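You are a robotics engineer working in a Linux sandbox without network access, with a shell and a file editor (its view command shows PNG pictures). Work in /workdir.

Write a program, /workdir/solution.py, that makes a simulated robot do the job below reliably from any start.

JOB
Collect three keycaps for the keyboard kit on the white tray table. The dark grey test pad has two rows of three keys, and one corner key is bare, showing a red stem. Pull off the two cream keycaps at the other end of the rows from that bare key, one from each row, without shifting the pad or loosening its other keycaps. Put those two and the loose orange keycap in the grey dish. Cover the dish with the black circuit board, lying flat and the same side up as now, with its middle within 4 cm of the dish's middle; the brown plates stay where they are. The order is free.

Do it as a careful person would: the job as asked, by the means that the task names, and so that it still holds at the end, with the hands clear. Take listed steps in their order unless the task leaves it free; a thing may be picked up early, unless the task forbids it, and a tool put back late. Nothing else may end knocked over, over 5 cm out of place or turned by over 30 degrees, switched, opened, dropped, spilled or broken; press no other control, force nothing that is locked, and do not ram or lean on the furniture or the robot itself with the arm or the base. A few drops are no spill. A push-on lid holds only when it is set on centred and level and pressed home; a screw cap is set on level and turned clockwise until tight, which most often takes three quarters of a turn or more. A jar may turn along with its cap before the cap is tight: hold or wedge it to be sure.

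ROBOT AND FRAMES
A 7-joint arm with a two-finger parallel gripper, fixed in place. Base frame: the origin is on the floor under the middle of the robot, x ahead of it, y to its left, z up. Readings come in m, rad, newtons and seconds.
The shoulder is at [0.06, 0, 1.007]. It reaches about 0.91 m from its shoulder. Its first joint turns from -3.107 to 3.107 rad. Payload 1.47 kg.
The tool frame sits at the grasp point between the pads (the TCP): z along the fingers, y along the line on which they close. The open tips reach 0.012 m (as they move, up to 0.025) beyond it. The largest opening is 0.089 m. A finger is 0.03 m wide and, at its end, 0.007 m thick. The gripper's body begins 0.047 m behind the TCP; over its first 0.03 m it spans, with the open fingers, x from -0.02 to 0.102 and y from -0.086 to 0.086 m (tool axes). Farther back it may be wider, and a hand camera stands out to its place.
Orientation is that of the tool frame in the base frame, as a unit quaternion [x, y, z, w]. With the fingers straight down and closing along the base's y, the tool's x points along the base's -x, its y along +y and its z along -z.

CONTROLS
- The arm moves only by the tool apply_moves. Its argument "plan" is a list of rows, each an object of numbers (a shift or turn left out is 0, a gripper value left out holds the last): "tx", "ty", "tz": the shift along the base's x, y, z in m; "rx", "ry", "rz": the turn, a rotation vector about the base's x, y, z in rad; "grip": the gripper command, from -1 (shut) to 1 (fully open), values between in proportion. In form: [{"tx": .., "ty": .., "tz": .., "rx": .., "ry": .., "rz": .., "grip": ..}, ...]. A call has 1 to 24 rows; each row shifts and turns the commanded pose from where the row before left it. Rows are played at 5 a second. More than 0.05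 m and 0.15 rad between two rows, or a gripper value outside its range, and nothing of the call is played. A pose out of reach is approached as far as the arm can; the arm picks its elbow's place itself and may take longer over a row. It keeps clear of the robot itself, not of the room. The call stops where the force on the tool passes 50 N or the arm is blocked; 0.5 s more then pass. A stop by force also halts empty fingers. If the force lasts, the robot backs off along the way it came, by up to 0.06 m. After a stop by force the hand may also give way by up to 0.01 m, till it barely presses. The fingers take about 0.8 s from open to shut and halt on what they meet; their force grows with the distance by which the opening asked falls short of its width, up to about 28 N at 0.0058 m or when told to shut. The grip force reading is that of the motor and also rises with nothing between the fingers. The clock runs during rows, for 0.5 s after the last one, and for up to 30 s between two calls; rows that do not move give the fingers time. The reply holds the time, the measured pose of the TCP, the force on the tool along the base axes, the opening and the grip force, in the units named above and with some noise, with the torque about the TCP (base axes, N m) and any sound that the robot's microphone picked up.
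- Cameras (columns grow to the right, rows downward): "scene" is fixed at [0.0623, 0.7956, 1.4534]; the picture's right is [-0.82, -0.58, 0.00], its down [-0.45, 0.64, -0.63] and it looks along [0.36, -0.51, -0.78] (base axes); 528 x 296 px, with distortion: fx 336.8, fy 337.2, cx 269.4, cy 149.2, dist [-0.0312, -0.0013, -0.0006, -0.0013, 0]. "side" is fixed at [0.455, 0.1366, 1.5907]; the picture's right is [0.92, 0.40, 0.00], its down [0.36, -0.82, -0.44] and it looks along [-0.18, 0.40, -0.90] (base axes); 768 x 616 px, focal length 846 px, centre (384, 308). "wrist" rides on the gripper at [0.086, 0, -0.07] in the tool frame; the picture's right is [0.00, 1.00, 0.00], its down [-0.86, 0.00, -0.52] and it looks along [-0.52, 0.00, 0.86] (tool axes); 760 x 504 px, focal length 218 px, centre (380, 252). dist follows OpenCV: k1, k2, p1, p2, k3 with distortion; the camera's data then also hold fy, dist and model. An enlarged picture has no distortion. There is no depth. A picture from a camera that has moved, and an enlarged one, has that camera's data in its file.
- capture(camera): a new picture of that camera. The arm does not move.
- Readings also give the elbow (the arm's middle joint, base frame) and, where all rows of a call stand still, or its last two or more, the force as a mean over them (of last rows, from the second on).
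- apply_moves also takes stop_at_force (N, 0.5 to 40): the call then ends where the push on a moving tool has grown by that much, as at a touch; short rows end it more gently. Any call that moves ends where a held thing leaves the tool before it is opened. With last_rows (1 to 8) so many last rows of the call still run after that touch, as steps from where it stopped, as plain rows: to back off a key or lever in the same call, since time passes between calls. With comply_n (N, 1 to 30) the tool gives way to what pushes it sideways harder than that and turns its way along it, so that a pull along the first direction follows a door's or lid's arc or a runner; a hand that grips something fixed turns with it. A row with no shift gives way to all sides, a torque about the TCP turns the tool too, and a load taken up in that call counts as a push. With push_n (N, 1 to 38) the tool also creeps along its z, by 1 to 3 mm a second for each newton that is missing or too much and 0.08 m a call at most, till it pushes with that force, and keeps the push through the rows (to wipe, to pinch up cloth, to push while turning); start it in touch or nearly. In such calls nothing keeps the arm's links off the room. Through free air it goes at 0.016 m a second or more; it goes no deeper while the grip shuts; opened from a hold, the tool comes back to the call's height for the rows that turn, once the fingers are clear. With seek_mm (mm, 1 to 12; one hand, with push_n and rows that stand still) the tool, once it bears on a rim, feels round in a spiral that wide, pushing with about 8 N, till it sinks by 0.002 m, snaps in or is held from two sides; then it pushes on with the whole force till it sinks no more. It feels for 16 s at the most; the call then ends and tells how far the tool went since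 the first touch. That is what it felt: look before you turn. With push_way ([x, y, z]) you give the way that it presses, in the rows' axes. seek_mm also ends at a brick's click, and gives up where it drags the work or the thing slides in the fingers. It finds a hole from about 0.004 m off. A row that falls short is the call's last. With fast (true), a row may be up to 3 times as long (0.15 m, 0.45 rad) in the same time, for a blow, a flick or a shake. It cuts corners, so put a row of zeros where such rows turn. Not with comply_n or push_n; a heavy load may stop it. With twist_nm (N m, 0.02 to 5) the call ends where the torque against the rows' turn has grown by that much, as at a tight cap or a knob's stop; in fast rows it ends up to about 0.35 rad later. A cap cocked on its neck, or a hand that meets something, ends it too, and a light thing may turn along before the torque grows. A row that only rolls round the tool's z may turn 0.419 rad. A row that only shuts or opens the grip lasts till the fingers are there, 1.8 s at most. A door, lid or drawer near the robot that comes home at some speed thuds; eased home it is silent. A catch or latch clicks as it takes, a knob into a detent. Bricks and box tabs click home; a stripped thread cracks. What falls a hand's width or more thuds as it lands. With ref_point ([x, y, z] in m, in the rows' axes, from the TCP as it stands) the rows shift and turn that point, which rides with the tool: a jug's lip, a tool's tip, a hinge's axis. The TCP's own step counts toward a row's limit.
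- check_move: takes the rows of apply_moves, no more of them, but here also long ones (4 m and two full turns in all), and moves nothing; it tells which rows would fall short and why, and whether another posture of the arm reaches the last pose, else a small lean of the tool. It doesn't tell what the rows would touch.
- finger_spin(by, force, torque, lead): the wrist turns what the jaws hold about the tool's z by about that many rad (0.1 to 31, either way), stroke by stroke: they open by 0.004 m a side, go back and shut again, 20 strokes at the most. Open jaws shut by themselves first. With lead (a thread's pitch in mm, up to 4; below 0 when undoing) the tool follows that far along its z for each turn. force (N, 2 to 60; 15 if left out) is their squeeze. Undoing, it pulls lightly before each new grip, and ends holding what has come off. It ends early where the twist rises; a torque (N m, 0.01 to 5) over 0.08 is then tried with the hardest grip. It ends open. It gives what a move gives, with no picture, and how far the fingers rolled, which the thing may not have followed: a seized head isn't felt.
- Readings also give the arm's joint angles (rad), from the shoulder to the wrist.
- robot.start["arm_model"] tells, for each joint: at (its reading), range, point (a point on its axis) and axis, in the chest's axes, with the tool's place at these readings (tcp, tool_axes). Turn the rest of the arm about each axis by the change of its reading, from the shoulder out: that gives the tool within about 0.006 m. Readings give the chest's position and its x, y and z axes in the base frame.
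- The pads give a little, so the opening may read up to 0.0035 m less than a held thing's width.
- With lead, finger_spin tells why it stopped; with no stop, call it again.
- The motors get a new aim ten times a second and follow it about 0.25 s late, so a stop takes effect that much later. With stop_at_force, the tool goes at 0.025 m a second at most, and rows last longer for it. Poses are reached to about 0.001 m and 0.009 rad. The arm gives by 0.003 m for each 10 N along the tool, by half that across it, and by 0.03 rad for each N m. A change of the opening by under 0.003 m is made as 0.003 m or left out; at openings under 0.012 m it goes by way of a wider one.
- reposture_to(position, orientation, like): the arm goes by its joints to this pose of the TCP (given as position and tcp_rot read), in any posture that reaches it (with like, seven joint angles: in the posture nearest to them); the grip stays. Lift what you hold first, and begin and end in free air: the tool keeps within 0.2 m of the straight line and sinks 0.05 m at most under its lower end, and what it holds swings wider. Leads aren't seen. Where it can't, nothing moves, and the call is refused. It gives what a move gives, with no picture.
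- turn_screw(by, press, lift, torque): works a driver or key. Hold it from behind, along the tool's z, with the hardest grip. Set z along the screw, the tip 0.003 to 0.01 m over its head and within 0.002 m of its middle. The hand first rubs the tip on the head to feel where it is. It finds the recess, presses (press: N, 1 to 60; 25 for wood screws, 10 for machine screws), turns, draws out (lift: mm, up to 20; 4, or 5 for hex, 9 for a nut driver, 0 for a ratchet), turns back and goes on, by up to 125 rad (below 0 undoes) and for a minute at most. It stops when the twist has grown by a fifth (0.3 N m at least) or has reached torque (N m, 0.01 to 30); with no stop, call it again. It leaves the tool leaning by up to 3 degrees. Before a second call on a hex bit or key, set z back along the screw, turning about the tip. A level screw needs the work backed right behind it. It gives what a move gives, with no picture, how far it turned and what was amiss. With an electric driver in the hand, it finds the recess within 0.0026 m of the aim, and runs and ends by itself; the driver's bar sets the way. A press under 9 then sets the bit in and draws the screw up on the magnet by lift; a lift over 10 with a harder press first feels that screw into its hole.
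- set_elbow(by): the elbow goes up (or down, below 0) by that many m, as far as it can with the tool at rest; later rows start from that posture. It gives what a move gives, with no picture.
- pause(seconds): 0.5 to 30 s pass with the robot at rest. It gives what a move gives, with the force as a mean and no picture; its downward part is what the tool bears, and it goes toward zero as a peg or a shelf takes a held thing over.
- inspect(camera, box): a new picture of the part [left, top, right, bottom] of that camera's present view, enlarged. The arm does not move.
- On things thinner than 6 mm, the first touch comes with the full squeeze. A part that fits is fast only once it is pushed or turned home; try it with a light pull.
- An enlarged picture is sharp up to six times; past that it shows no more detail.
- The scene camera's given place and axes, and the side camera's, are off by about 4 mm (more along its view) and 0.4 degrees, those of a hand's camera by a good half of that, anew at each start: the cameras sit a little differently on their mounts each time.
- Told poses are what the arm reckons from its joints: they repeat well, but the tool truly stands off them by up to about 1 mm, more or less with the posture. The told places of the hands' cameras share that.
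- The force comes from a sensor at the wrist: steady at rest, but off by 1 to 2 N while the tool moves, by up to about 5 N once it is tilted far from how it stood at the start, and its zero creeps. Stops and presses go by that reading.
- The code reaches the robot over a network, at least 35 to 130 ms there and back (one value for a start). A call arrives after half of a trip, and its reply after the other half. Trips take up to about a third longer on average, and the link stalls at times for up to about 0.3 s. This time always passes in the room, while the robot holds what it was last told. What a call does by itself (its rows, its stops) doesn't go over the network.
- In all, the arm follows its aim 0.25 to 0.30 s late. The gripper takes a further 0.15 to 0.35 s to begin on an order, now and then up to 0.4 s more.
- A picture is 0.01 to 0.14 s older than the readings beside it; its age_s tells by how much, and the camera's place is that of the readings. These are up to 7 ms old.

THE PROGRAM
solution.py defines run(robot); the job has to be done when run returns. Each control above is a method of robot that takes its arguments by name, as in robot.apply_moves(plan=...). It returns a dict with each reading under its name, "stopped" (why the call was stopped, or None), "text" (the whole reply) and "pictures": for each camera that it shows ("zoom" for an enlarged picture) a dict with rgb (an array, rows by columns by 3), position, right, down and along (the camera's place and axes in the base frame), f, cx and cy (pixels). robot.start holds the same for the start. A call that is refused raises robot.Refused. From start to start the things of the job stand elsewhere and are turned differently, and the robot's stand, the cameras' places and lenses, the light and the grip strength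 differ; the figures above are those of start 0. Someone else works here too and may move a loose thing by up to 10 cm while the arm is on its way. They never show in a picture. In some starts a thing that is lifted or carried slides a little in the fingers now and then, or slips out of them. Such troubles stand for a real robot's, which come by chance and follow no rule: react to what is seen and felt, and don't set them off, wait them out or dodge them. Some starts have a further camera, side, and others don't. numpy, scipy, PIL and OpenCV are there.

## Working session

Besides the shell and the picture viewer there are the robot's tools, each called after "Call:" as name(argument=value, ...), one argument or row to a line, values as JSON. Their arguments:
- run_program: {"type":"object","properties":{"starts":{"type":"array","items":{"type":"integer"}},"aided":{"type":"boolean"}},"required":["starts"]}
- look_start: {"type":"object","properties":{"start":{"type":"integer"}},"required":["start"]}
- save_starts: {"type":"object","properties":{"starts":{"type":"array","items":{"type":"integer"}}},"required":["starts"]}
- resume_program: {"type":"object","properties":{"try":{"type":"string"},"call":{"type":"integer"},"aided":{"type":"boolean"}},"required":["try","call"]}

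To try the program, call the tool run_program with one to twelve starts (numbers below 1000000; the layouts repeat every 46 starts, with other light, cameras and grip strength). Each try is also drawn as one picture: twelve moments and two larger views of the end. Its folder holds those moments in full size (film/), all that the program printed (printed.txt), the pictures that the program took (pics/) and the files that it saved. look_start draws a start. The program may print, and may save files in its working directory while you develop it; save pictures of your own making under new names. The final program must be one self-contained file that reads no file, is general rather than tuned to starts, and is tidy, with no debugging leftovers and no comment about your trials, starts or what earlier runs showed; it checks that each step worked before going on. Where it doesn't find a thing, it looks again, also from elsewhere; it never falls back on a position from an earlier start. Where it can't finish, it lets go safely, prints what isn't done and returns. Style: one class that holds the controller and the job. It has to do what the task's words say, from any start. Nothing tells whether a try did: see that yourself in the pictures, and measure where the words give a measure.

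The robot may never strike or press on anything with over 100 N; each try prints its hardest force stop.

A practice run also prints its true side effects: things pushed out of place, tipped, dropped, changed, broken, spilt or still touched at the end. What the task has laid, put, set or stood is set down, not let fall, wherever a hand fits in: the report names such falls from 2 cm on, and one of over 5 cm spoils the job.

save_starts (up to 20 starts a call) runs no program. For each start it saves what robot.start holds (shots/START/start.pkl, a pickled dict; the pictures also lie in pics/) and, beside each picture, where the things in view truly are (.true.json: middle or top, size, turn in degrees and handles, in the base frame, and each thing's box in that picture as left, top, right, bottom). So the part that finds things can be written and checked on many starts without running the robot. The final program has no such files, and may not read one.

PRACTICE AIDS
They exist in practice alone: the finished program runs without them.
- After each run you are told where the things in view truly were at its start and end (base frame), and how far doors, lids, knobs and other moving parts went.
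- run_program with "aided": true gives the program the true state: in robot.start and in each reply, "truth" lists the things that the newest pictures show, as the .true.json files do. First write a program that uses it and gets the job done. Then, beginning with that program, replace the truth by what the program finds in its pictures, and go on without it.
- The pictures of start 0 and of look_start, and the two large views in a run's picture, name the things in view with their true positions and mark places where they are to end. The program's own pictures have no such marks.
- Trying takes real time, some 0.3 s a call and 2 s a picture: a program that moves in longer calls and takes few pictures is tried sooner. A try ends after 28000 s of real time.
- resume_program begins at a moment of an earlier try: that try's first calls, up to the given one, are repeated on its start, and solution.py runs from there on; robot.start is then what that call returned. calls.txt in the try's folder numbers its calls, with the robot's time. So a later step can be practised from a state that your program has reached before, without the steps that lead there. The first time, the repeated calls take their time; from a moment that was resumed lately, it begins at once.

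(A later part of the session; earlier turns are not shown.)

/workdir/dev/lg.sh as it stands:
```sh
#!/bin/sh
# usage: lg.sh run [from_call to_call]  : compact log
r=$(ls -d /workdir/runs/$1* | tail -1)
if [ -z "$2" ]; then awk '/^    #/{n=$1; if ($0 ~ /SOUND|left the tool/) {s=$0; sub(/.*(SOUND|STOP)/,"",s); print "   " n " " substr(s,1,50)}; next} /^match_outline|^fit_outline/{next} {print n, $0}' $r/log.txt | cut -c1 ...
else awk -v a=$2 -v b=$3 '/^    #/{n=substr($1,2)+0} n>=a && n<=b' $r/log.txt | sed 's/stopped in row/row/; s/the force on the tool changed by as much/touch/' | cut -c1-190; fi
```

View /workdir/dev/m.png

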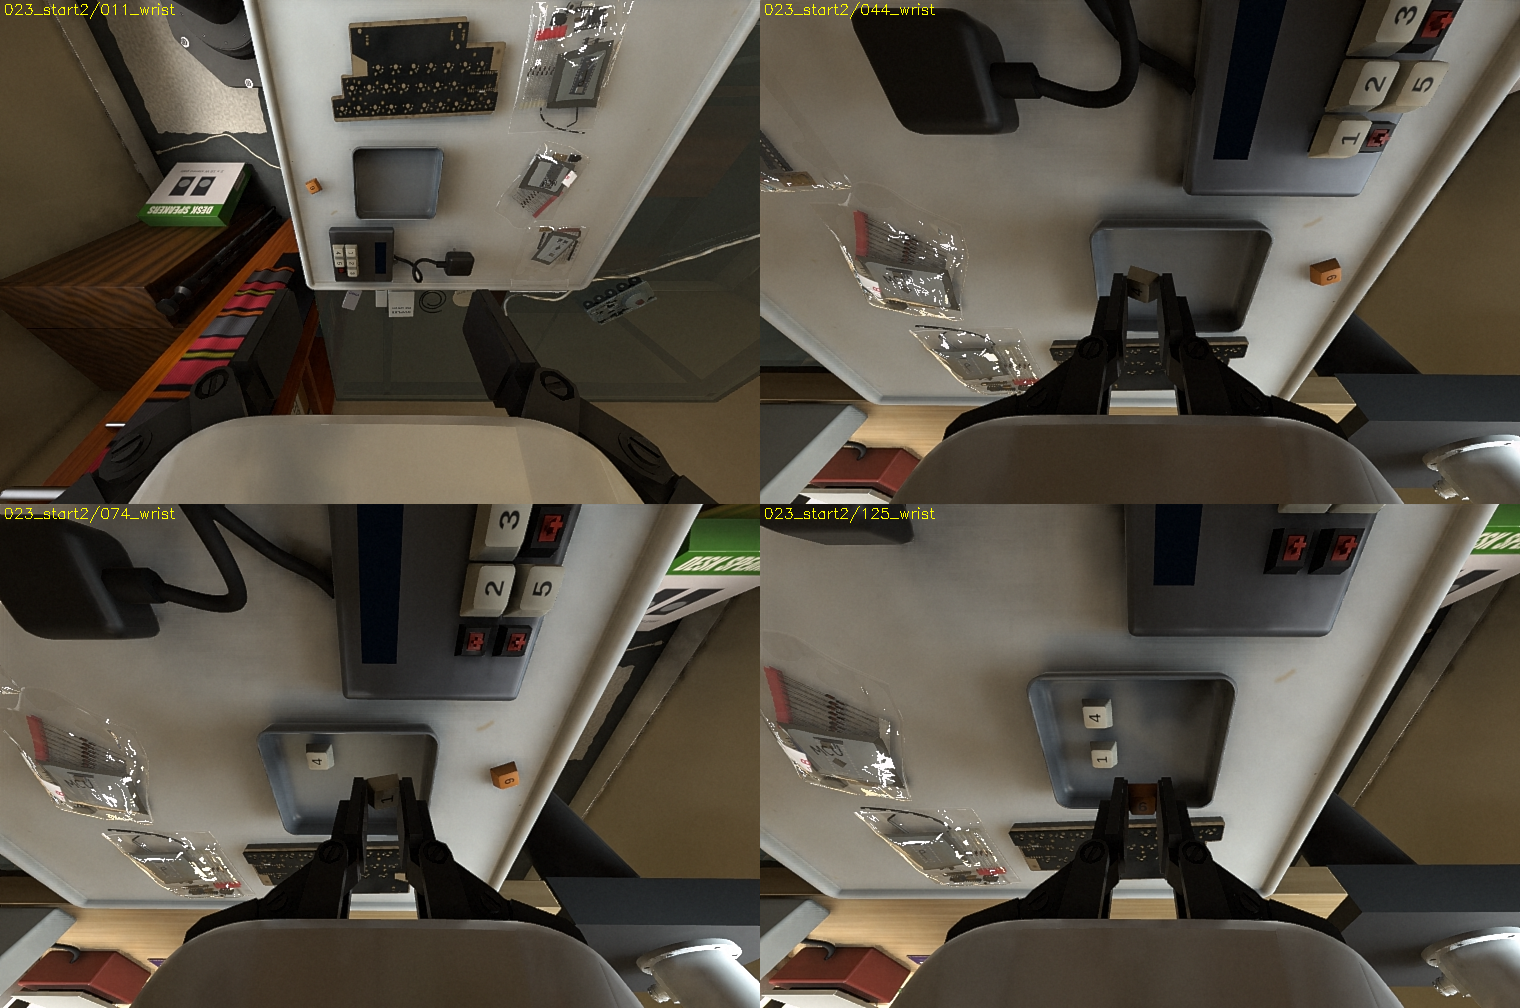

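```bash
cd /workdir; for r in runs/00[4567]_start2 runs/011_start2; do echo == $r; grep -n -i "board" $r/solution.py | head -3; done; r=runs/011_start2; sed -n '/^def run/,$p' $r/solution.py | head -60; cut -c1-200 $r/printed.txt | head -40
```

```text
== runs/004_start2
50:    b=np.array(d.T['black circuit board']['centre'])
== runs/005_start2
== runs/006_start2
== runs/007_start2
52:    b=np.array(d.T['black circuit board']['centre']); print(b)
68:    d.go(d.p+[0,0,0.005],step=0.001,hold=2); d.say('up'); tr(d,'board','plate')
69:    d.go(d.p+[0,0,0.015],step=0.003,hold=2); d.say('up'); tr(d,'board','plate')
== runs/011_start2
1:"""Collect three keycaps in the grey dish and cover the dish with the circuit board."""
16:BOARD_WIDTH, BOARD_THICKNESS, BOARD_HEIGHT = 0.076, 0.0016, 0.0076
17:BOARD_OUTLINE = np.array([
def run(robot):
    KeycapJob(robot).run()


# ======================= practice-only logging =======================
import time as _time, traceback as _tb
_LOG = open("log.txt", "w")
def _fmt(v):
    if isinstance(v, dict): return "view" if "rgb" in v else str(list(v))
    if isinstance(v, Rotation): return "R(%.0f,tilt %.1f)" % (np.degrees(KeycapJob.yaw_of((v*FINGERS_DOWN.inv()).as_matrix())), np.degrees(KeycapJob.tilt_of((v*FINGERS_DOWN.inv()).as_matrix())))
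    if isinstance(v, np.ndarray):
        if v.shape == (3, 3): return "A(%.1f,tilt %.1f)" % (np.degrees(KeycapJob.yaw_of(v)), np.degrees(KeycapJob.tilt_of(v)))
        return str(np.round(v, 4).tolist()) if v.size < 8 else "arr%s" % (v.shape,)
    if isinstance(v, (tuple, list)): return "(" + ",".join(_fmt(x) for x in v[:8]) + ")"
    if isinstance(v, (float, np.floating)): return "%.4f" % v
    return str(v)[:40]
class _Spy:
    WATCH = ("orange keycap", "grey test dish", "black circuit board", "six-key test pad", "keycap one", "keycap four", "keycap two", "keycap five", "brown stepped plate")
    def __init__(s, robot): s._r = robot; s.start = robot.start; s.Refused = robot.Refused; s.n = 0; s.T = {}; s.see(robot.start)
    def see(s, o):
        for t in o.get("truth", []) or []:
            if t["name"] in s.WATCH and "centre" in t:
                v = (t["centre"], t.get("yaw"), t.get("tilt")); old = s.T.get(t["name"])
                if old is None or np.abs(np.subtract(old[0], v[0])).max() > 0.0011 or abs((old[2] or 0)-(v[2] or 0)) > 1:
                    print("      TRUTH", t["name"], v, file=_LOG); s.T[t["name"]] = v
    def __getattr__(s, name):
        f = getattr(s._r, name)
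        def call(**kw):
            o = f(**kw); s.n += 1
            if "position" in o:
                print("    #%d %s%s t%.0f p%s F%s M%s w%.4f g%.0f j7 %.2f%s%s" % (s.n, name[:5], len(kw.get("plan", [])) or "", o["clock"], o["position"], o.get("mean force", o["ft_force"]), o["wrist_torque"], o["gripper_width"], o["gripper_force"], o["joint angles"][6],
                      " STOP " + o["stopped"][:60] if o["stopped"] else "", "".join(" SOUND %s" % v for k, v in o.items() if "sound" in k or "heard" in k)), file=_LOG, flush=True)
            else: print("    #%d %s %s" % (s.n, name, kw), file=_LOG, flush=True)
            s.see(o); return o
        return call
def _trace(name):
    f = getattr(KeycapJob, name)
    def g(self, *a, **k):
        r = f(self, *a, **k); print("%s -> %s" % (name, _fmt(r)), file=_LOG, flush=True); return r
    setattr(KeycapJob, name, g)
for _n in """match_outline fit_outline spot_pad fit_pad measure_pad bare_stems straddle_end_keys lever_caps pull_end_caps spot_orange fit_cap plan_grasp pick_cap plan_release
 put_in_dish track_dish touch_down measure_board lift_board plan_cover lay_board dish_is_covered find_tray dish_contents spot_cream""".split():
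    if hasattr(KeycapJob, _n): _trace(_n)
def run(robot):
    job = KeycapJob(_Spy(robot))
    try: globals().get("_main", KeycapJob.run)(job)
    except Exception: _tb.print_exc(); print(_tb.format_exc()[-900:])
    print("t=%.0f calls=%d level=%s" % (job.reading["clock"], job.robot.n, job.level))
Traceback (most recent call last):
  File "solution.py", line 1091, in run
    try: globals().get("_main", KeycapJob.run)(job)
         ~~~~~~~~~~~~~~~~~~~~~~~~~~~~~~~~~~~~~^^^^^
  File "solution.py", line 1038, in run
    if not self.find_tray():
           ~~~~~~~~~~~~~~^^
  File "solution.py", line 1084, in g
    r = f(self, *a, **k); print("%s -> %s" % (name, _fmt(r)), file=_LOG, flush=True); return r
  File "solution.py", line 456, in find_tray
    agreement, pose = self.fit_board([view], pose)
                      ~~~~~~~~~~~~~~^^^^^^^^^^^^^^
  File "solution.py", line 431, in fit_board
    return self.fit_outline(views, BOARD_OUTLINE, pose, 0, 1, BOARD_THICKNESS,
           ~~~~~~~~~~~~~~~~^^^^^^^^^^^^^^^^^^^^^^^^^^^^^^^^^^^^^^^^^^^^^^^^^^^
  File "solution.py", line 1084, in g
    r = f(self, *a, **k); print("%s -> %s" % (name, _fmt(r)), file=_LOG, flush=True); return r
  File "solution.py", line 417, in fit_outline
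    fit = least_squares(misfit, np.zeros(6), loss="cauchy", x_scale=[0.001] * 3 + [0.01] * 3)
```

```bash
cd /workdir; r=runs/007_start2; sed -n '50,75p' $r/solution.py | cut -c1-220; cut -c1-200 $r/printed.txt | tail -22; cat $r/log.txt 2>/dev/null | tail; dev/lg.sh 023 225 246 | grep -v "^match"
```

```text
    d.go(w=0.05,hold=2); d.say('open'); tr(d,*KEYS)
    d.go(d.p+[0,0,0.05]); d.zoom(dish,0.06)
    b=np.array(d.T['black circuit board']['centre']); print(b)
    R=Rz(-np.pi/2)*DOWN
    d.go([b[0],b[1],0.80],R,w=0.06); d.say()
    for w in [0.03,0.05,0.07,0.078]:
        d.go([b[0],b[1],0.748+ext(w)+0.004],R,w=w,hold=2); d.say('above')
        d.go(d.p-[0,0,0.010],stop_at_force=3,step=0.0005); d.say('touch')
        d.up(robot.pause(seconds=0.5)); d.say('rest'); top=d.last['position'][2]-ext(d.last['gripper_width'])+0.0003*d.last['mean force'][2]; print('  tip z',top)
        d.go(d.p+[0,0,0.005])
    d.go([b[0],b[1],0.78],R,w=0.0888,hold=2)
    d.go([b[0],b[1],top+ext(0.0888)+0.0005],R,hold=3); d.say('down')
    d.up(robot.inspect(camera='wrist',box=[240,200,520,386]))
    d.go(w=0.085,hold=2); d.say()
    d.go(w=0.082,hold=2); d.say()
    d.go(w=0.078,hold=2); d.say()
    d.go(w=0.07,hold=2); d.say()
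    d.up(robot.inspect(camera='wrist',box=[240,200,520,386]))
    d.go(d.p+[0,0,0.005],step=0.001,hold=2); d.say('up'); tr(d,'board','plate')
    d.go(d.p+[0,0,0.015],step=0.003,hold=2); d.say('up'); tr(d,'board','plate')
    d.up(robot.inspect(camera='wrist',box=[240,200,520,386]))
  tip z 0.7479662522686533
above t 85.2 p [0.2876, 0.5179, 0.7744] F [0.1, 0.4, -0.3] M [-0.05, 0.01, 0.0] w 0.0499 gf 0.1 stop None {'mean force': [0.02, 0.47, -0.3]}
touch t 88.4 p [0.2876, 0.5176, 0.7707] F [-0.3, 0.2, 0.7] M [-0.07, -0.03, 0.0] w 0.0499 gf 0.2 stop stopped in row 13: the force on the tool changed by as much as was asked; the commanded pose now l
rest t 89.5 p [0.2877, 0.5177, 0.7707] F [-0.2, 0.2, 0.4] M [-0.07, -0.03, 0.0] w 0.0499 gf 0.0 stop None {'mean force': [-0.22, 0.21, 0.47]}
  tip z 0.7482435345031603
above t 91.5 p [0.2869, 0.518, 0.7704] F [0.1, 0.5, 0.3] M [-0.08, 0.01, 0.0] w 0.0701 gf 0.1 stop None {'mean force': [0.03, 0.54, 0.3]}
touch t 94.8 p [0.2872, 0.5188, 0.7662] F [0.2, 0.4, 0.8] M [-0.05, 0.05, 0.0] w 0.0701 gf 0.4 stop stopped in row 13: the force on the tool changed by as much as was asked; the commanded pose now lie
rest t 95.9 p [0.2872, 0.5188, 0.7662] F [0.1, 0.4, 0.6] M [-0.05, 0.05, 0.0] w 0.0701 gf 0.1 stop None {'mean force': [0.13, 0.34, 0.62]}
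  tip z 0.7479853726273622
above t 98.0 p [0.2866, 0.5173, 0.7685] F [-0.1, 0.0, 0.2] M [0.0, -0.02, 0.0] w 0.078 gf 0.0 stop None {'mean force': [-0.09, 0.06, 0.03]}
touch t 101.6 p [0.2867, 0.5177, 0.7632] F [0.2, -0.2, 1.1] M [-0.01, 0.07, 0.01] w 0.0785 gf 0.0 stop stopped in row 15: the force on the tool changed by as much as was asked; the commanded pose now 
rest t 102.7 p [0.2867, 0.5179, 0.7633] F [0.2, -0.4, 1.0] M [0.01, 0.07, 0.02] w 0.078 gf 0.6 stop None {'mean force': [0.14, -0.37, 0.95]}
  tip z 0.7475262777135355
down t 106.2 p [0.2865, 0.5176, 0.7599] F [0.4, 0.2, -0.1] M [-0.04, 0.05, 0.0] w 0.0888 gf 0.1 stop None {'mean force': [0.18, 0.36, -0.27]}
 t 107.6 p [0.2865, 0.5175, 0.7599] F [0.2, 0.3, -0.1] M [-0.05, 0.03, 0.0] w 0.0847 gf 0.0 stop None {'mean force': [0.28, 0.28, -0.09]}
 t 108.9 p [0.2864, 0.5179, 0.7606] F [-0.3, 0.7, 1.1] M [-0.07, 0.01, 0.02] w 0.0823 gf 1.2 stop None {'mean force': [-0.27, 0.4, 0.81]}
 t 111.2 p [0.2878, 0.518, 0.7621] F [0.9, 0.4, 2.9] M [-0.03, -0.11, 0.04] w 0.0785 gf 1.1 stop stopped in row 3: the held thing left the tool; the commanded pose is now the measured one {'mean force
 t 113.3 p [0.2873, 0.5185, 0.763] F [0.2, -0.7, 5.3] M [-0.19, -0.21, 0.01] w 0.0761 gf 16.8 stop None {'mean force': [0.62, 0.13, 3.91]}
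up t 115.7 p [0.2866, 0.5184, 0.7652] F [0.0, 0.4, -0.2] M [-0.06, 0.0, 0.0] w 0.0761 gf 16.4 stop None {'mean force': [0.05, 0.14, -0.27]}
      it board [0.288, 0.519, 0.749] -92.0 1 | ed plate [0.293, 0.516, 0.744] -92.0 0 | ed plate [0.293, 0.516, 0.741] -92.0 0
up t 118.1 p [0.2868, 0.518, 0.7809] F [0.4, 0.2, -0.4] M [-0.04, 0.06, 0.0] w 0.0761 gf 16.1 stop None {'mean force': [0.34, 0.24, -0.38]}
      it board [0.288, 0.519, 0.765] -92.0 1 | ed plate [0.293, 0.516, 0.744] -92.0 0 | ed plate [0.293, 0.516, 0.741] -92.0 0
    #225 capture {'camera': 'wrist'}
track_dish -> 0.0030
dish_is_covered -> False
plan_cover -> (0.0030,[0.4073, 0.5017, 0.7571],A(90.0,tilt 0.0))
    #226 apply2 t334 p[0.2471, 0.4971, 0.8668] F[0.39, 0.15, 0.29] M[-0.01, 0.06, 0.0] w0.0660 g0 j7 -0.29
    #227 apply3 t336 p[0.2849, 0.521, 0.8237] F[0.1, 0.3, 0.6] M[-0.03, 0.01, -0.01] w0.0660 g0 j7 -0.31
    #228 apply2 t336 p[0.2851, 0.5222, 0.7907] F[0.6, 0.4, 0.2] M[-0.06, 0.08, -0.01] w0.0660 g0 j7 -0.29
    #229 capture {'camera': 'wrist'}
fit_outline -> (0.9203,([0.2851, 0.5186, 0.7468],A(92.7,tilt 0.0)))
    #230 apply3 t338 p[0.2848, 0.5217, 0.7746] F[0.3, 0.4, 0.3] M[-0.06, 0.04, 0.0] w0.0660 g0 j7 -0.28
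    #231 pause t339 p[0.2849, 0.5218, 0.7747] F[0.32, 0.37, 0.3] M[-0.04, 0.06, 0.0] w0.0660 g0 j7 -0.28
    #232 apply3 t340 p[0.2849, 0.5218, 0.77] F[0.6, 0.4, 0.6] M[-0.05, 0.09, 0.0] w0.0660 g0 j7 -0.28
    #233 apply16 t343 p[0.2846, 0.5222, 0.7675] F[0.4, 0.2, 1.4] M[-0.05, 0.05, 0.0] w0.0660 g0 j7 -0.28 STOP row 9: touch a
touch_down -> 0.0014
    #234 apply1 t344 p[0.2846, 0.522, 0.7696] F[0.8, 0.8, 0.0] M[-0.11, 0.11, 0.0] w0.0660 g0 j7 -0.28
    #235 apply2 t345 p[0.2846, 0.522, 0.7696] F[0.78, 0.8, 0.14] M[-0.1, 0.1, 0.0] w0.0840 g0 j7 -0.28
    #236 apply4 t346 p[0.2854, 0.5211, 0.7621] F[0.9, 0.2, 0.1] M[-0.02, 0.13, -0.01] w0.0840 g0 j7 -0.28
    #237 apply2 t348 p[0.2849, 0.5227, 0.7634] F[0.9, 0.8, 0.5] M[-0.1, 0.13, 0.0] w0.0840 g0 j7 -0.28
    #238 apply2 t349 p[0.2854, 0.524, 0.7666] F[0.6, 0.77, 3.5] M[-0.08, 0.08, -0.01] w0.0684 g0 j7 -0.28
    #239 pause t350 p[0.2854, 0.524, 0.7666] F[0.54, 0.92, 4.74] M[-0.11, 0.1, 0.01] w0.0684 g1 j7 -0.28
    #240 apply2 t352 p[0.2853, 0.5236, 0.7668] F[0.32, 0.04, 0.46] M[-0.02, 0.05, -0.01] w0.0888 g0 j7 -0.28
lift_board -> False
    #241 apply3 t353 p[0.2848, 0.5224, 0.8202] F[0.2, 0.1, -0.3] M[-0.01, 0.02, -0.01] w0.0888 g0 j7 -0.30
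    #242 apply2 t354 p[0.2858, 0.5238, 0.8243] F[0.6, 0.2, 0.1] M[-0.02, 0.09, 0.0] w0.0888 g0 j7 -0.31
    #243 apply3 t356 p[0.3258, 0.4997, 0.8669] F[0.4, -0.1, 0.1] M[0.03, 0.06, 0.0] w0.0888 g0 j7 -0.41
    #244 inspect {'camera': 'wrist', 'box': [182, 0, 473, 303]}
    #245 apply3 t357 p[0.2457, 0.497, 0.8662] F[0.6, 0.6, 0.2] M[-0.07, 0.09, 0.0] w0.0888 g0 j7 -0.29
    #246 inspect {'camera': 'wrist', 'box': [284, 4, 577, 305]}
fit_outline -> (0.9753,([0.286, 0.5193, 0.7472],A(92.9,tilt 0.4)))
fit_outline -> (0.9753,([0.286, 0.5193, 0.7472],A(92.9,tilt 0.4)))
fit_outline -> (0.9753,([0.286, 0.5193, 0.7472],A(92.9,tilt 0.4)))
measure_board -> True
```

```bash
cd /workdir; ls; ls dev runs | head -100; wc -l dev/sol.py; sed -n 1,420p dev/sol.py
```

```text
__pycache__
dev
pics
runs
shots
solution.py
start0
dev:
base.py
build.sh
collect.py
common.py
dat.py
exp1.py
exph.py
fix.pkl
hook.py
lg.sh
m.png
m2.png
m3.png
mont.py
o.png
off.py
side0.png
side1.png
side2.png
sol.py
sol_v1.py
vis.py

runs:
004_start2
005_start2
006_start2
007_start2
008_start0
008_start26
008_start30
008_start33
008_start37
008_start41
008_start42
008_start43
008_start45
008_start47
008_start7
008_start8
009_start0
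010_start26
010_start30
010_start33
010_start37
010_start41
010_start42
010_start43
010_start45
010_start47
010_start7
010_start8
011_start2
012_start2
013_start2
014_start2
015_start2
016_start2
017_start2
018_start2
019_start2
020_start2
021_start2
022_start2
023_start2
1106 dev/sol.py
"""Collect three keycaps in the grey dish and cover the dish with the circuit board."""
import cv2
import numpy as np
from scipy.ndimage import gaussian_filter1d
from scipy.optimize import least_squares, minimize
from scipy.spatial.transform import Rotation

UP = np.array([0.0, 0.0, 1.0])
FINGERS_DOWN = Rotation.from_quat([0, 1, 0, 0])
FULL_OPENING = 0.0888
FINGER_WIDTH, FINGER_THICKNESS = 0.030, 0.007

# Shapes in metres, each in its own frame. Heights count from the tray's floor.
TRAY_HALF, TRAY_RIM_WIDTH, TRAY_RIM_HEIGHT = np.array([0.190, 0.245]), 0.012, 0.015
DISH_HALF, DISH_WALL, DISH_HEIGHT, DISH_FLOOR = np.array([0.0565, 0.0465]), 0.007, 0.018, 0.004
BOARD_WIDTH, BOARD_THICKNESS, BOARD_HEIGHT = 0.076, 0.0016, 0.0076
BOARD_OUTLINE = np.array([
    (93.3, -38), (93.3, -20.3), (89, -20.3), (89, -0.5), (79.8, -0.5), (79.8, 18.3), (51, 18.3),
    (51, 38), (-66, 38), (-66, 18.8), (-51.7, 11.5), (-51.7, -0.3), (-79.5, -0.3),
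    (-79.5, -19.5), (-93.3, -19.5), (-93.3, -38)]) / 1000
PLATES_HALF = np.array([0.095, 0.043])
CAP_WIDTH, CAP_TOP_WIDTH, CAP_HEIGHT = 0.018, 0.014, 0.009

# The pad's frame lies amid the key tops, with x along the rows towards the bare key.
KEY_PITCH, KEY_HEIGHT, PAD_HEIGHT = 0.01905, 0.0135, 0.0165
PAD_HALF, PAD_MIDDLE = np.array([0.05, 0.05]), np.array([0.0, 0.0255, 0.0])
END_KEYS = np.array([(-1, -0.5), (-1, 0.5)]) * KEY_PITCH
OTHER_KEYS = np.array([(0, -0.5), (0, 0.5), (1, 0.5)]) * KEY_PITCH
BARE_KEY = np.array([1, -0.5]) * KEY_PITCH


class KeycapJob:
    """The controller, the vision and the steps of the job."""

    def __init__(self, robot):
        self.robot = robot
        self.reading = robot.start
        wrist = self.as_view(robot.start["pictures"]["wrist"])
        self.mount = (self.rotation.inv().apply(wrist["position"] - self.position),
                      self.rotation.inv().as_matrix() @ self.view_axes(wrist))
        self.lens = {key: wrist[key] for key in ("f", "cx", "cy")}
        self.picture_size = wrist["rgb"].shape[1::-1]
        self.camera_fix = np.zeros(6)
        self.level = None
        self.tray = self.plates = self.board = self.dish = self.pad = None
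        self.grasp = self.free_force = None
        self.in_dish = []

    # ------------------------------------------------------------------ geometry

    @staticmethod
    def wrap(angle, period=2 * np.pi):
        return (angle + period / 2) % period - period / 2

    @staticmethod
    def yawed(angle):
        cos, sin = np.cos(angle), np.sin(angle)
        return np.array([[cos, -sin, 0], [sin, cos, 0], [0, 0, 1]])

    @staticmethod
    def yaw_of(axes):
        return np.arctan2(axes[1, 0], axes[0, 0])

    @staticmethod
    def tilt_of(axes):
        return np.arccos(np.clip(axes[2, 2], -1, 1))

    @staticmethod
    def lifted(points, height=0.0):
        """Plane points with a third coordinate."""
        points = np.asarray(points, float)[..., :2]
        return np.concatenate([points, np.full(points.shape[:-1] + (1,), height)], -1)

    @staticmethod
    def rounded_box(half, radius):
        corners = []
        for quarter, sign in enumerate([(1, 1), (-1, 1), (-1, -1), (1, -1)]):
            angle = (quarter + np.linspace(0, 1, 4)) * np.pi / 2
            corners.append((half - radius) * sign + radius * np.c_[np.cos(angle), np.sin(angle)])
        return np.vstack(corners)

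    @staticmethod
    def along_outline(outline, spacing):
        """Evenly spread points of an anticlockwise polygon and their outward normals."""
        points, normals = [], []
        for start, end in zip(outline, np.roll(outline, -1, 0)):
            side, length = end - start, np.linalg.norm(end - start)
            count = max(1, round(length / spacing))
            points.append(start + (np.arange(count)[:, None] + 0.5) / count * side)
            normals.append(np.tile([side[1] / length, -side[0] / length], (count, 1)))
        return np.vstack(points), np.vstack(normals)

    @staticmethod
    def box_distance(points, pose, half):
        """Distance from a rectangle as seen from above, negative inside it."""
        beyond = np.abs((points[..., :2] - pose[0][:2]) @ pose[1][:2, :2]) - half
        return np.linalg.norm(np.maximum(beyond, 0), axis=-1) + np.minimum(beyond.max(-1), 0)

    @staticmethod
    def grid(middle, half, spacing, axes=np.eye(3)):
        steps = np.arange(-round(half / spacing), round(half / spacing) + 1) * spacing
        return middle + steps[None, :, None] * axes[:, 0] + steps[:, None, None] * axes[:, 1]

    @staticmethod
    def tip_reach(opening):
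        """How far the fingertips stand beyond the TCP; they swing on links."""
        return np.sqrt(0.055 ** 2 - (opening / 2 - 0.009) ** 2) - 0.030039

    # -------------------------------------------------------------------- motion

    @property
    def position(self):
        return np.array(self.reading["position"])

    @property
    def rotation(self):
        return Rotation.from_quat(self.reading["tcp_rot"])

    @property
    def opening(self):
        return self.reading["gripper_width"]

    @property
    def heading(self):
        return self.yaw_of((self.rotation * FINGERS_DOWN.inv()).as_matrix())

    @property
    def tips(self):
        return self.position + self.rotation.apply(UP) * self.tip_reach(self.opening)

    @staticmethod
    def tool(axes):
        """Fingers down on a frame and closing along its y; the camera is on its -x side."""
        return Rotation.from_matrix(axes) * FINGERS_DOWN

    @staticmethod
    def row(shift=(0, 0, 0), turn=(0, 0, 0)):
        return dict(zip(("tx", "ty", "tz", "rx", "ry", "rz"), map(float, (*shift, *turn))))

    def play(self, rows, **options):
        """Play any number of rows. Returns why they were stopped, or None."""
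        for first in range(0, len(rows), 24):
            self.reading = self.robot.apply_moves(plan=rows[first:first + 24], **options)
            if self.reading["stopped"]:
                break
        return self.reading["stopped"]

    def set_opening(self, opening):
        command = float(np.clip(2 * opening / FULL_OPENING - 1, -1, 1))
        self.play([{"grip": command}, self.row()])

    def force(self):
        """The mean force on the resting tool."""
        self.reading = self.robot.pause(seconds=0.5)
        return np.array(self.reading["mean force"])

    def overreach(self, position, pointing=-UP, margin=0.008):
        """How far a place lies beyond what the arm reaches with its fingers pointing so."""
        to_shoulder = self.shoulder() - position + 0.247 * pointing
        along = to_shoulder @ pointing
        return np.hypot(along, np.linalg.norm(to_shoulder - along * pointing) - 0.076) - 0.6488 + margin

    def shoulder(self):
        return np.array(self.robot.start["chest position"]) + [0.06, 0, 0]

    def within_reach(self, position):
        outward = self.lifted(position - self.shoulder())
        return position - outward / np.linalg.norm(outward) * max(self.overreach(position, margin=0.02), 0)

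    def wrist_turn(self, position, heading):
        """The turn to a heading that keeps the last joint in its range, and what it costs."""
        before, after = (np.arctan2(*(place - self.shoulder())[1::-1])
                         for place in (self.position, position))
        joint = self.reading["joint angles"][6] + self.wrap(after - before)
        turns = self.wrap(heading - self.heading) + 2 * np.pi * np.arange(-1, 2)
        costs = np.abs(turns) + 60 * np.maximum(np.abs(joint - turns) - 2.85, 0)
        return turns[np.argmin(costs)], costs.min()

    def easiest(self, position, axes, count=2):
        """Of a frame's equivalent turns about its z, the one the wrist takes most easily."""
        choices = [axes @ self.yawed(2 * np.pi * k / count) for k in range(count)]
        return min(choices, key=lambda choice: self.wrist_turn(position, self.yaw_of(choice))[1])

    def move(self, position, rotation=None, step=0.04, tolerance=0.003):
        """Go straight to a pose through free air. Returns whether it was reached."""
        rotation = self.rotation if rotation is None else rotation
        heading = self.yaw_of((rotation * FINGERS_DOWN.inv()).as_matrix())
        for attempt in range(4):
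            shift, change = position - self.position, rotation * self.rotation.inv()
            slack = tolerance if attempt < 2 else max(tolerance, 0.0015)
            if np.linalg.norm(shift) < slack and change.magnitude() < max(4 * slack, 0.01):
                return True
            turn = (self.wrist_turn(position, heading)[0] if change.magnitude() > 0.05
                    else self.wrap(heading - self.heading))
            lean = (Rotation.from_rotvec(-turn * UP) * change).as_rotvec()
            count = int(max(np.linalg.norm(shift) / step,
                            (abs(turn) + np.linalg.norm(lean)) / 0.14)) + 1
            path = [Rotation.from_rotvec(turn * part * UP) * Rotation.from_rotvec(lean * part)
                    for part in np.linspace(0, 1, count + 1)]
            self.play([self.row(shift / count, (after * before.inv()).as_rotvec())
                       for before, after in zip(path, path[1:])] + [self.row()])
        return (np.linalg.norm(position - self.position) < 0.004
                and (rotation * self.rotation.inv()).magnitude() < 0.04)

    def pivot(self, point, turn, shift, count):
        """Turn the tool about a point and shift it, in several rows."""
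        arm, step, rows = point - self.position, Rotation.from_rotvec(turn / count), []
        for _ in range(count):
            rows.append(self.row(arm - step.apply(arm) + shift / count, turn / count))
            arm = step.apply(arm)
        self.play(rows)

    def travel(self, position, rotation):
        """Go to a pose with an empty hand: up first, and over everything on the tray."""
        height = max(self.level + 0.085, position[2])
        if self.position[2] < self.level + 0.08:
            self.move(self.within_reach(self.lifted(self.position, self.level + 0.085)))
        arrived = self.move(self.within_reach(self.lifted(position, height)), rotation)
        return self.move(position, rotation) if position[2] < height else arrived

    def feel(self, direction, distance, step, force=3.0):
        """Advance until something is touched. Returns whether it was."""
        goal = self.position @ direction + distance
        for attempt in range(4):
            left = goal - self.position @ direction
            if left < step:
                break
            count = int(np.ceil(left / step))
            stop = self.play([self.row(direction * left / count)] * count, stop_at_force=force)
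            if not stop:
                break
            if "left the tool" not in stop:
                return True
        return False

    def touch_down(self, surface, normal=UP, doubt=0.004):
        """Lower the tips onto a surface. Returns how far above it they met something."""
        if not self.feel(-normal, (self.tips - surface) @ normal - doubt, 0.002):
            self.feel(-normal, 2 * doubt + 0.001, 0.0006)
        return (self.tips - surface) @ normal

    # ------------------------------------------------------------------ pictures

    @staticmethod
    def as_view(picture):
        view = {key: np.array(value) if isinstance(value, (list, tuple)) else value
                for key, value in picture.items()}
        view["clear"] = np.ones(view["rgb"].shape[:2], np.uint8)
        return view

    @staticmethod
    def view_axes(view):
        return np.array([view["right"], view["down"], view["along"]]).T

    def corrected(self, view, fix):
        """A view with its camera shifted and turned, in the camera's own axes."""
        axes = self.view_axes(view)
        right, down, along = (axes @ Rotation.from_rotvec(fix[3:]).as_matrix()).T
        return dict(view, position=view["position"] + axes @ fix[:3],
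                    right=right, down=down, along=along)

    def project(self, view, points):
        local = (points - view["position"]) @ self.view_axes(view)
        x, y = np.moveaxis(local[..., :2] / np.maximum(local[..., 2:], 0.005), -1, 0)
        if view.get("dist") is not None:
            k1, k2, p1, p2, k3 = view["dist"]
            square = np.minimum(x * x + y * y, 2.0)
            gain = 1 + k1 * square + k2 * square ** 2 + k3 * square ** 3
            x, y = (x * gain + 2 * p1 * x * y + p2 * (square + 2 * x * x),
                    y * gain + 2 * p2 * x * y + p1 * (square + 2 * y * y))
        return np.stack([view["f"] * x + view["cx"], view.get("fy", view["f"]) * y + view["cy"]], -1)

    def onto_plane(self, view, pixels, pose):
        """Where the rays through pixels of an undistorted view meet a frame's xy plane."""
        rays = self.lifted((pixels - [view["cx"], view["cy"]]) / view["f"], 1.0)
        rays, eye = rays @ self.view_axes(view).T @ pose[1], (view["position"] - pose[0]) @ pose[1]
        return eye[..., :2] - rays[..., :2] * eye[..., 2:] / rays[..., 2:]

    def sample(self, view, points):
        """The colours at a table of points, and which of the points the view shows."""
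        image = view["rgb"].astype(np.float32)
        pixels = (self.project(view, points) - 0.5).astype(np.float32)
        stride = np.median(np.linalg.norm(np.diff(pixels, axis=1), axis=-1))
        if stride > 1.3:
            image = cv2.GaussianBlur(image, (0, 0), 0.4 * min(stride, 4))
        return (cv2.remap(image, pixels, None, cv2.INTER_LINEAR, borderMode=cv2.BORDER_REPLICATE),
                cv2.remap(view["clear"], pixels, None, cv2.INTER_NEAREST) > 0)

    def hide(self, view, points):
        """Mark the part of a view behind a convex body as not seen."""
        pixels = np.clip(self.project(view, points), -20000, 20000).astype(np.int32)
        cv2.fillConvexPoly(view["clear"], cv2.convexHull(pixels), 0)

    def look(self, point=None, radius=None):
        """A wrist picture, enlarged around a point if one is given, with the hand masked."""
        picture = None
        if point is not None:
            right, down, along = (self.rotation.as_matrix() @ self.mount[1]).T
            camera = dict(self.lens, right=right, down=down, along=along,
                          position=self.position + self.rotation.apply(self.mount[0]))
            box = self.zoom_box(camera, point, radius, self.picture_size)
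            if box:
                picture = self.robot.inspect(camera="wrist", box=box)["pictures"]["zoom"]
        picture = picture or self.robot.capture(camera="wrist")["pictures"]["wrist"]
        view = self.corrected(self.as_view(picture), self.camera_fix)
        inner, tip = self.opening / 2 - 0.004, self.tip_reach(self.opening) + 0.004
        for side in (1, -1):
            finger = [(x, side * y, z) for x in (-0.019, 0.019) for y, z in (
                (inner, tip), (inner + 0.016, tip), (inner, -0.047), (inner + 0.045, -0.03))]
            self.hide(view, self.position + self.rotation.apply(finger))
        body = [(x, y, z) for x, z in ((0.038, -0.047), (-0.02, -0.08)) for y in (-0.3, 0.3)]
        self.hide(view, self.position + self.rotation.apply(body))
        return view

    def zoom_box(self, camera, point, radius, size):
        pixels = self.project(camera, point + self.lifted(self.rounded_box(np.full(2, radius), radius)))
        low, high = np.clip(pixels.min(0), 0, size), np.clip(pixels.max(0), 0, size)
        return [int(value) for value in (*low, *high)] if (high - low).min() > 30 else None

    def fixed_views(self, point, radius):
        """Enlarged pictures of a place from whichever fixed cameras the room has."""
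        for name, picture in self.robot.start["pictures"].items():
            if name != "wrist":
                camera = self.as_view(picture)
                box = self.zoom_box(camera, point, radius, camera["rgb"].shape[1::-1])
                if box:
                    yield self.as_view(self.robot.inspect(camera=name, box=box)["pictures"]["zoom"])

    def view_from_above(self, point, height, radius, axes=None):
        """Go over a point and look at it from between straight above and the camera's axis."""
        axes = self.yawed(self.heading) if axes is None else axes
        axes = self.easiest(point, axes, 2)
        self.travel(self.within_reach(point + 0.035 * axes[:, 0] + height * UP), self.tool(axes))
        return self.look(point, radius)

    def surveys(self):
        """Wide pictures of the tray, each from another place."""
        middle, axes = self.tray
        near = np.sign((self.shoulder() - middle) @ axes[:, 1]) * axes[:, 1]
        axes = self.easiest(middle, axes)
        for across, nearer, height, turn in ((0.02, 0.12, 0.24, 0), (0.12, 0.08, 0.2, 0),
                                             (-0.02, 0.1, 0.24, np.pi), (0, -0.05, 0.18, np.pi / 2)):
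            place = self.lifted(middle + across * axes[:, 0] + nearer * near, self.level + height)
            self.travel(self.within_reach(place), self.tool(axes @ self.yawed(turn)))
            yield self.look()

    # ------------------------------------------------------------------ outlines

    def match_outline(self, view, outline, middle, half, spacing, yaws, channel, sign, least_seen=0.75):
        """Search a level square for an outline. Returns its score and pose.

        The sign is 1 for a shape darker than its ground, -1 for a lighter one, 0 for either.
        """
        points, normals = self.along_outline(outline, spacing / 2)
        radius = int(np.linalg.norm(outline, axis=1).max() / spacing) + 2
        places = self.grid(middle, half + radius * spacing, spacing)
        image, seen = self.sample(view, places)
        shade = cv2.GaussianBlur(np.log(image[..., channel] + 10), (0, 0), 0.7)
        slope = (cv2.Sobel(shade, -1, 1, 0) + 1j * cv2.Sobel(shade, -1, 0, 1)) / 8
        slope /= np.hypot(np.abs(slope), 0.1 if sign else 0.02)
        seen = cv2.erode(seen.astype(np.float32), np.ones((5, 5), np.uint8))
        slope = (slope * sign if sign else slope ** 2) * seen
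        fields = [slope.real.astype(np.float32), slope.imag.astype(np.float32), seen]
        best = (-1.0, None)
        for yaw in yaws:
            axes = self.yawed(yaw)
            columns, rows = (np.round(points @ axes[:2, :2].T / spacing).astype(int) + radius).T
            facing = (normals @ [1, 1j] * np.exp(1j * yaw)) ** (1 if sign else 2)
            sums = []
            for field, weights in zip(fields, (facing.real, facing.imag, 1.0)):
                kernel = np.zeros((2 * radius + 1,) * 2, np.float32)
                np.add.at(kernel, (rows, columns), weights / len(points))
                sums.append(cv2.matchTemplate(field, kernel, cv2.TM_CCORR))
            scores = (sums[0] + sums[1]) / np.maximum(sums[2], least_seen)
            row, column = np.unravel_index(np.argmax(scores), scores.shape)
            if scores[row, column] > best[0]:
                best = (float(scores[row, column]), (places[row + radius, column + radius], axes))
        return best

    def find_edges(self, view, pose, points, normals, reach, channel, sign, thickness):
        """The sharpest step across an outline near each of its points, as pixels."""
        middle, axes = pose
        pixel = np.linalg.norm(middle - view["position"]) / view["f"]
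        offsets = np.linspace(-reach, reach, 41)
        facing = ((((view["position"] - middle) @ axes)[:2] - points) * normals).sum(1) > 0
        points = np.c_[points, -thickness * facing]
        across = self.lifted(normals)
        image, seen = self.sample(
            view, middle + (points[:, None] + offsets[:, None] * across[:, None]) @ axes.T)
        shade = sign * image[..., channel]
        blur = max(1.0, 0.7 * pixel / (offsets[1] - offsets[0]))
        slope = gaussian_filter1d(shade, blur, axis=1, order=1)
        relative = slope / (gaussian_filter1d(image[..., channel], blur, axis=1) + 10) ** 1.3
        peak = np.argmax((relative * np.exp(-0.5 * (offsets / reach) ** 2))[:, 3:-3], 1) + 3
        index, around = np.arange(len(points)), peak[:, None] + np.arange(-3, 4)
        weights = np.maximum(slope[index[:, None], around], 1e-6) ** 2
        found = points + across * ((weights * offsets[around]).sum(1) / weights.sum(1))[:, None]
        outer, inner = (image[index, np.clip(peak + k, 0, 40), channel] + 10 for k in (8, -8))
        good = seen.all(1) & ((outer / inner) ** sign > 1.2)
        pixels = self.project(view, middle + found[good] @ axes.T)
        return pixels, points[good], normals[good], seen.all(1).sum()

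    def fit_outline(self, views, outline, pose, channel, sign, thickness, freedom):
        """Fit a pose to the edges in views, given how freely it may shift and turn.

        Returns the share of the visible outline that agrees, and the pose.
        """
        points, normals = self.along_outline(outline, 0.003)
        pixel = np.linalg.norm(pose[0] - views[0]["position"]) / views[0]["f"]
        for reach in np.maximum([0.008, 0.004, 0.002, 0.002], 2.5 * pixel):
            edges = [self.find_edges(view, pose, points, normals, reach, channel, sign, thickness)
                     for view in views]
            if sum(len(edge[0]) for edge in edges) < 20:
                return 0.0, pose

            def moved(change):
                return pose[0] + change[:3], Rotation.from_rotvec(change[3:]).as_matrix() @ pose[1]

            def misfit(change):
                middle, axes = moved(change)
```

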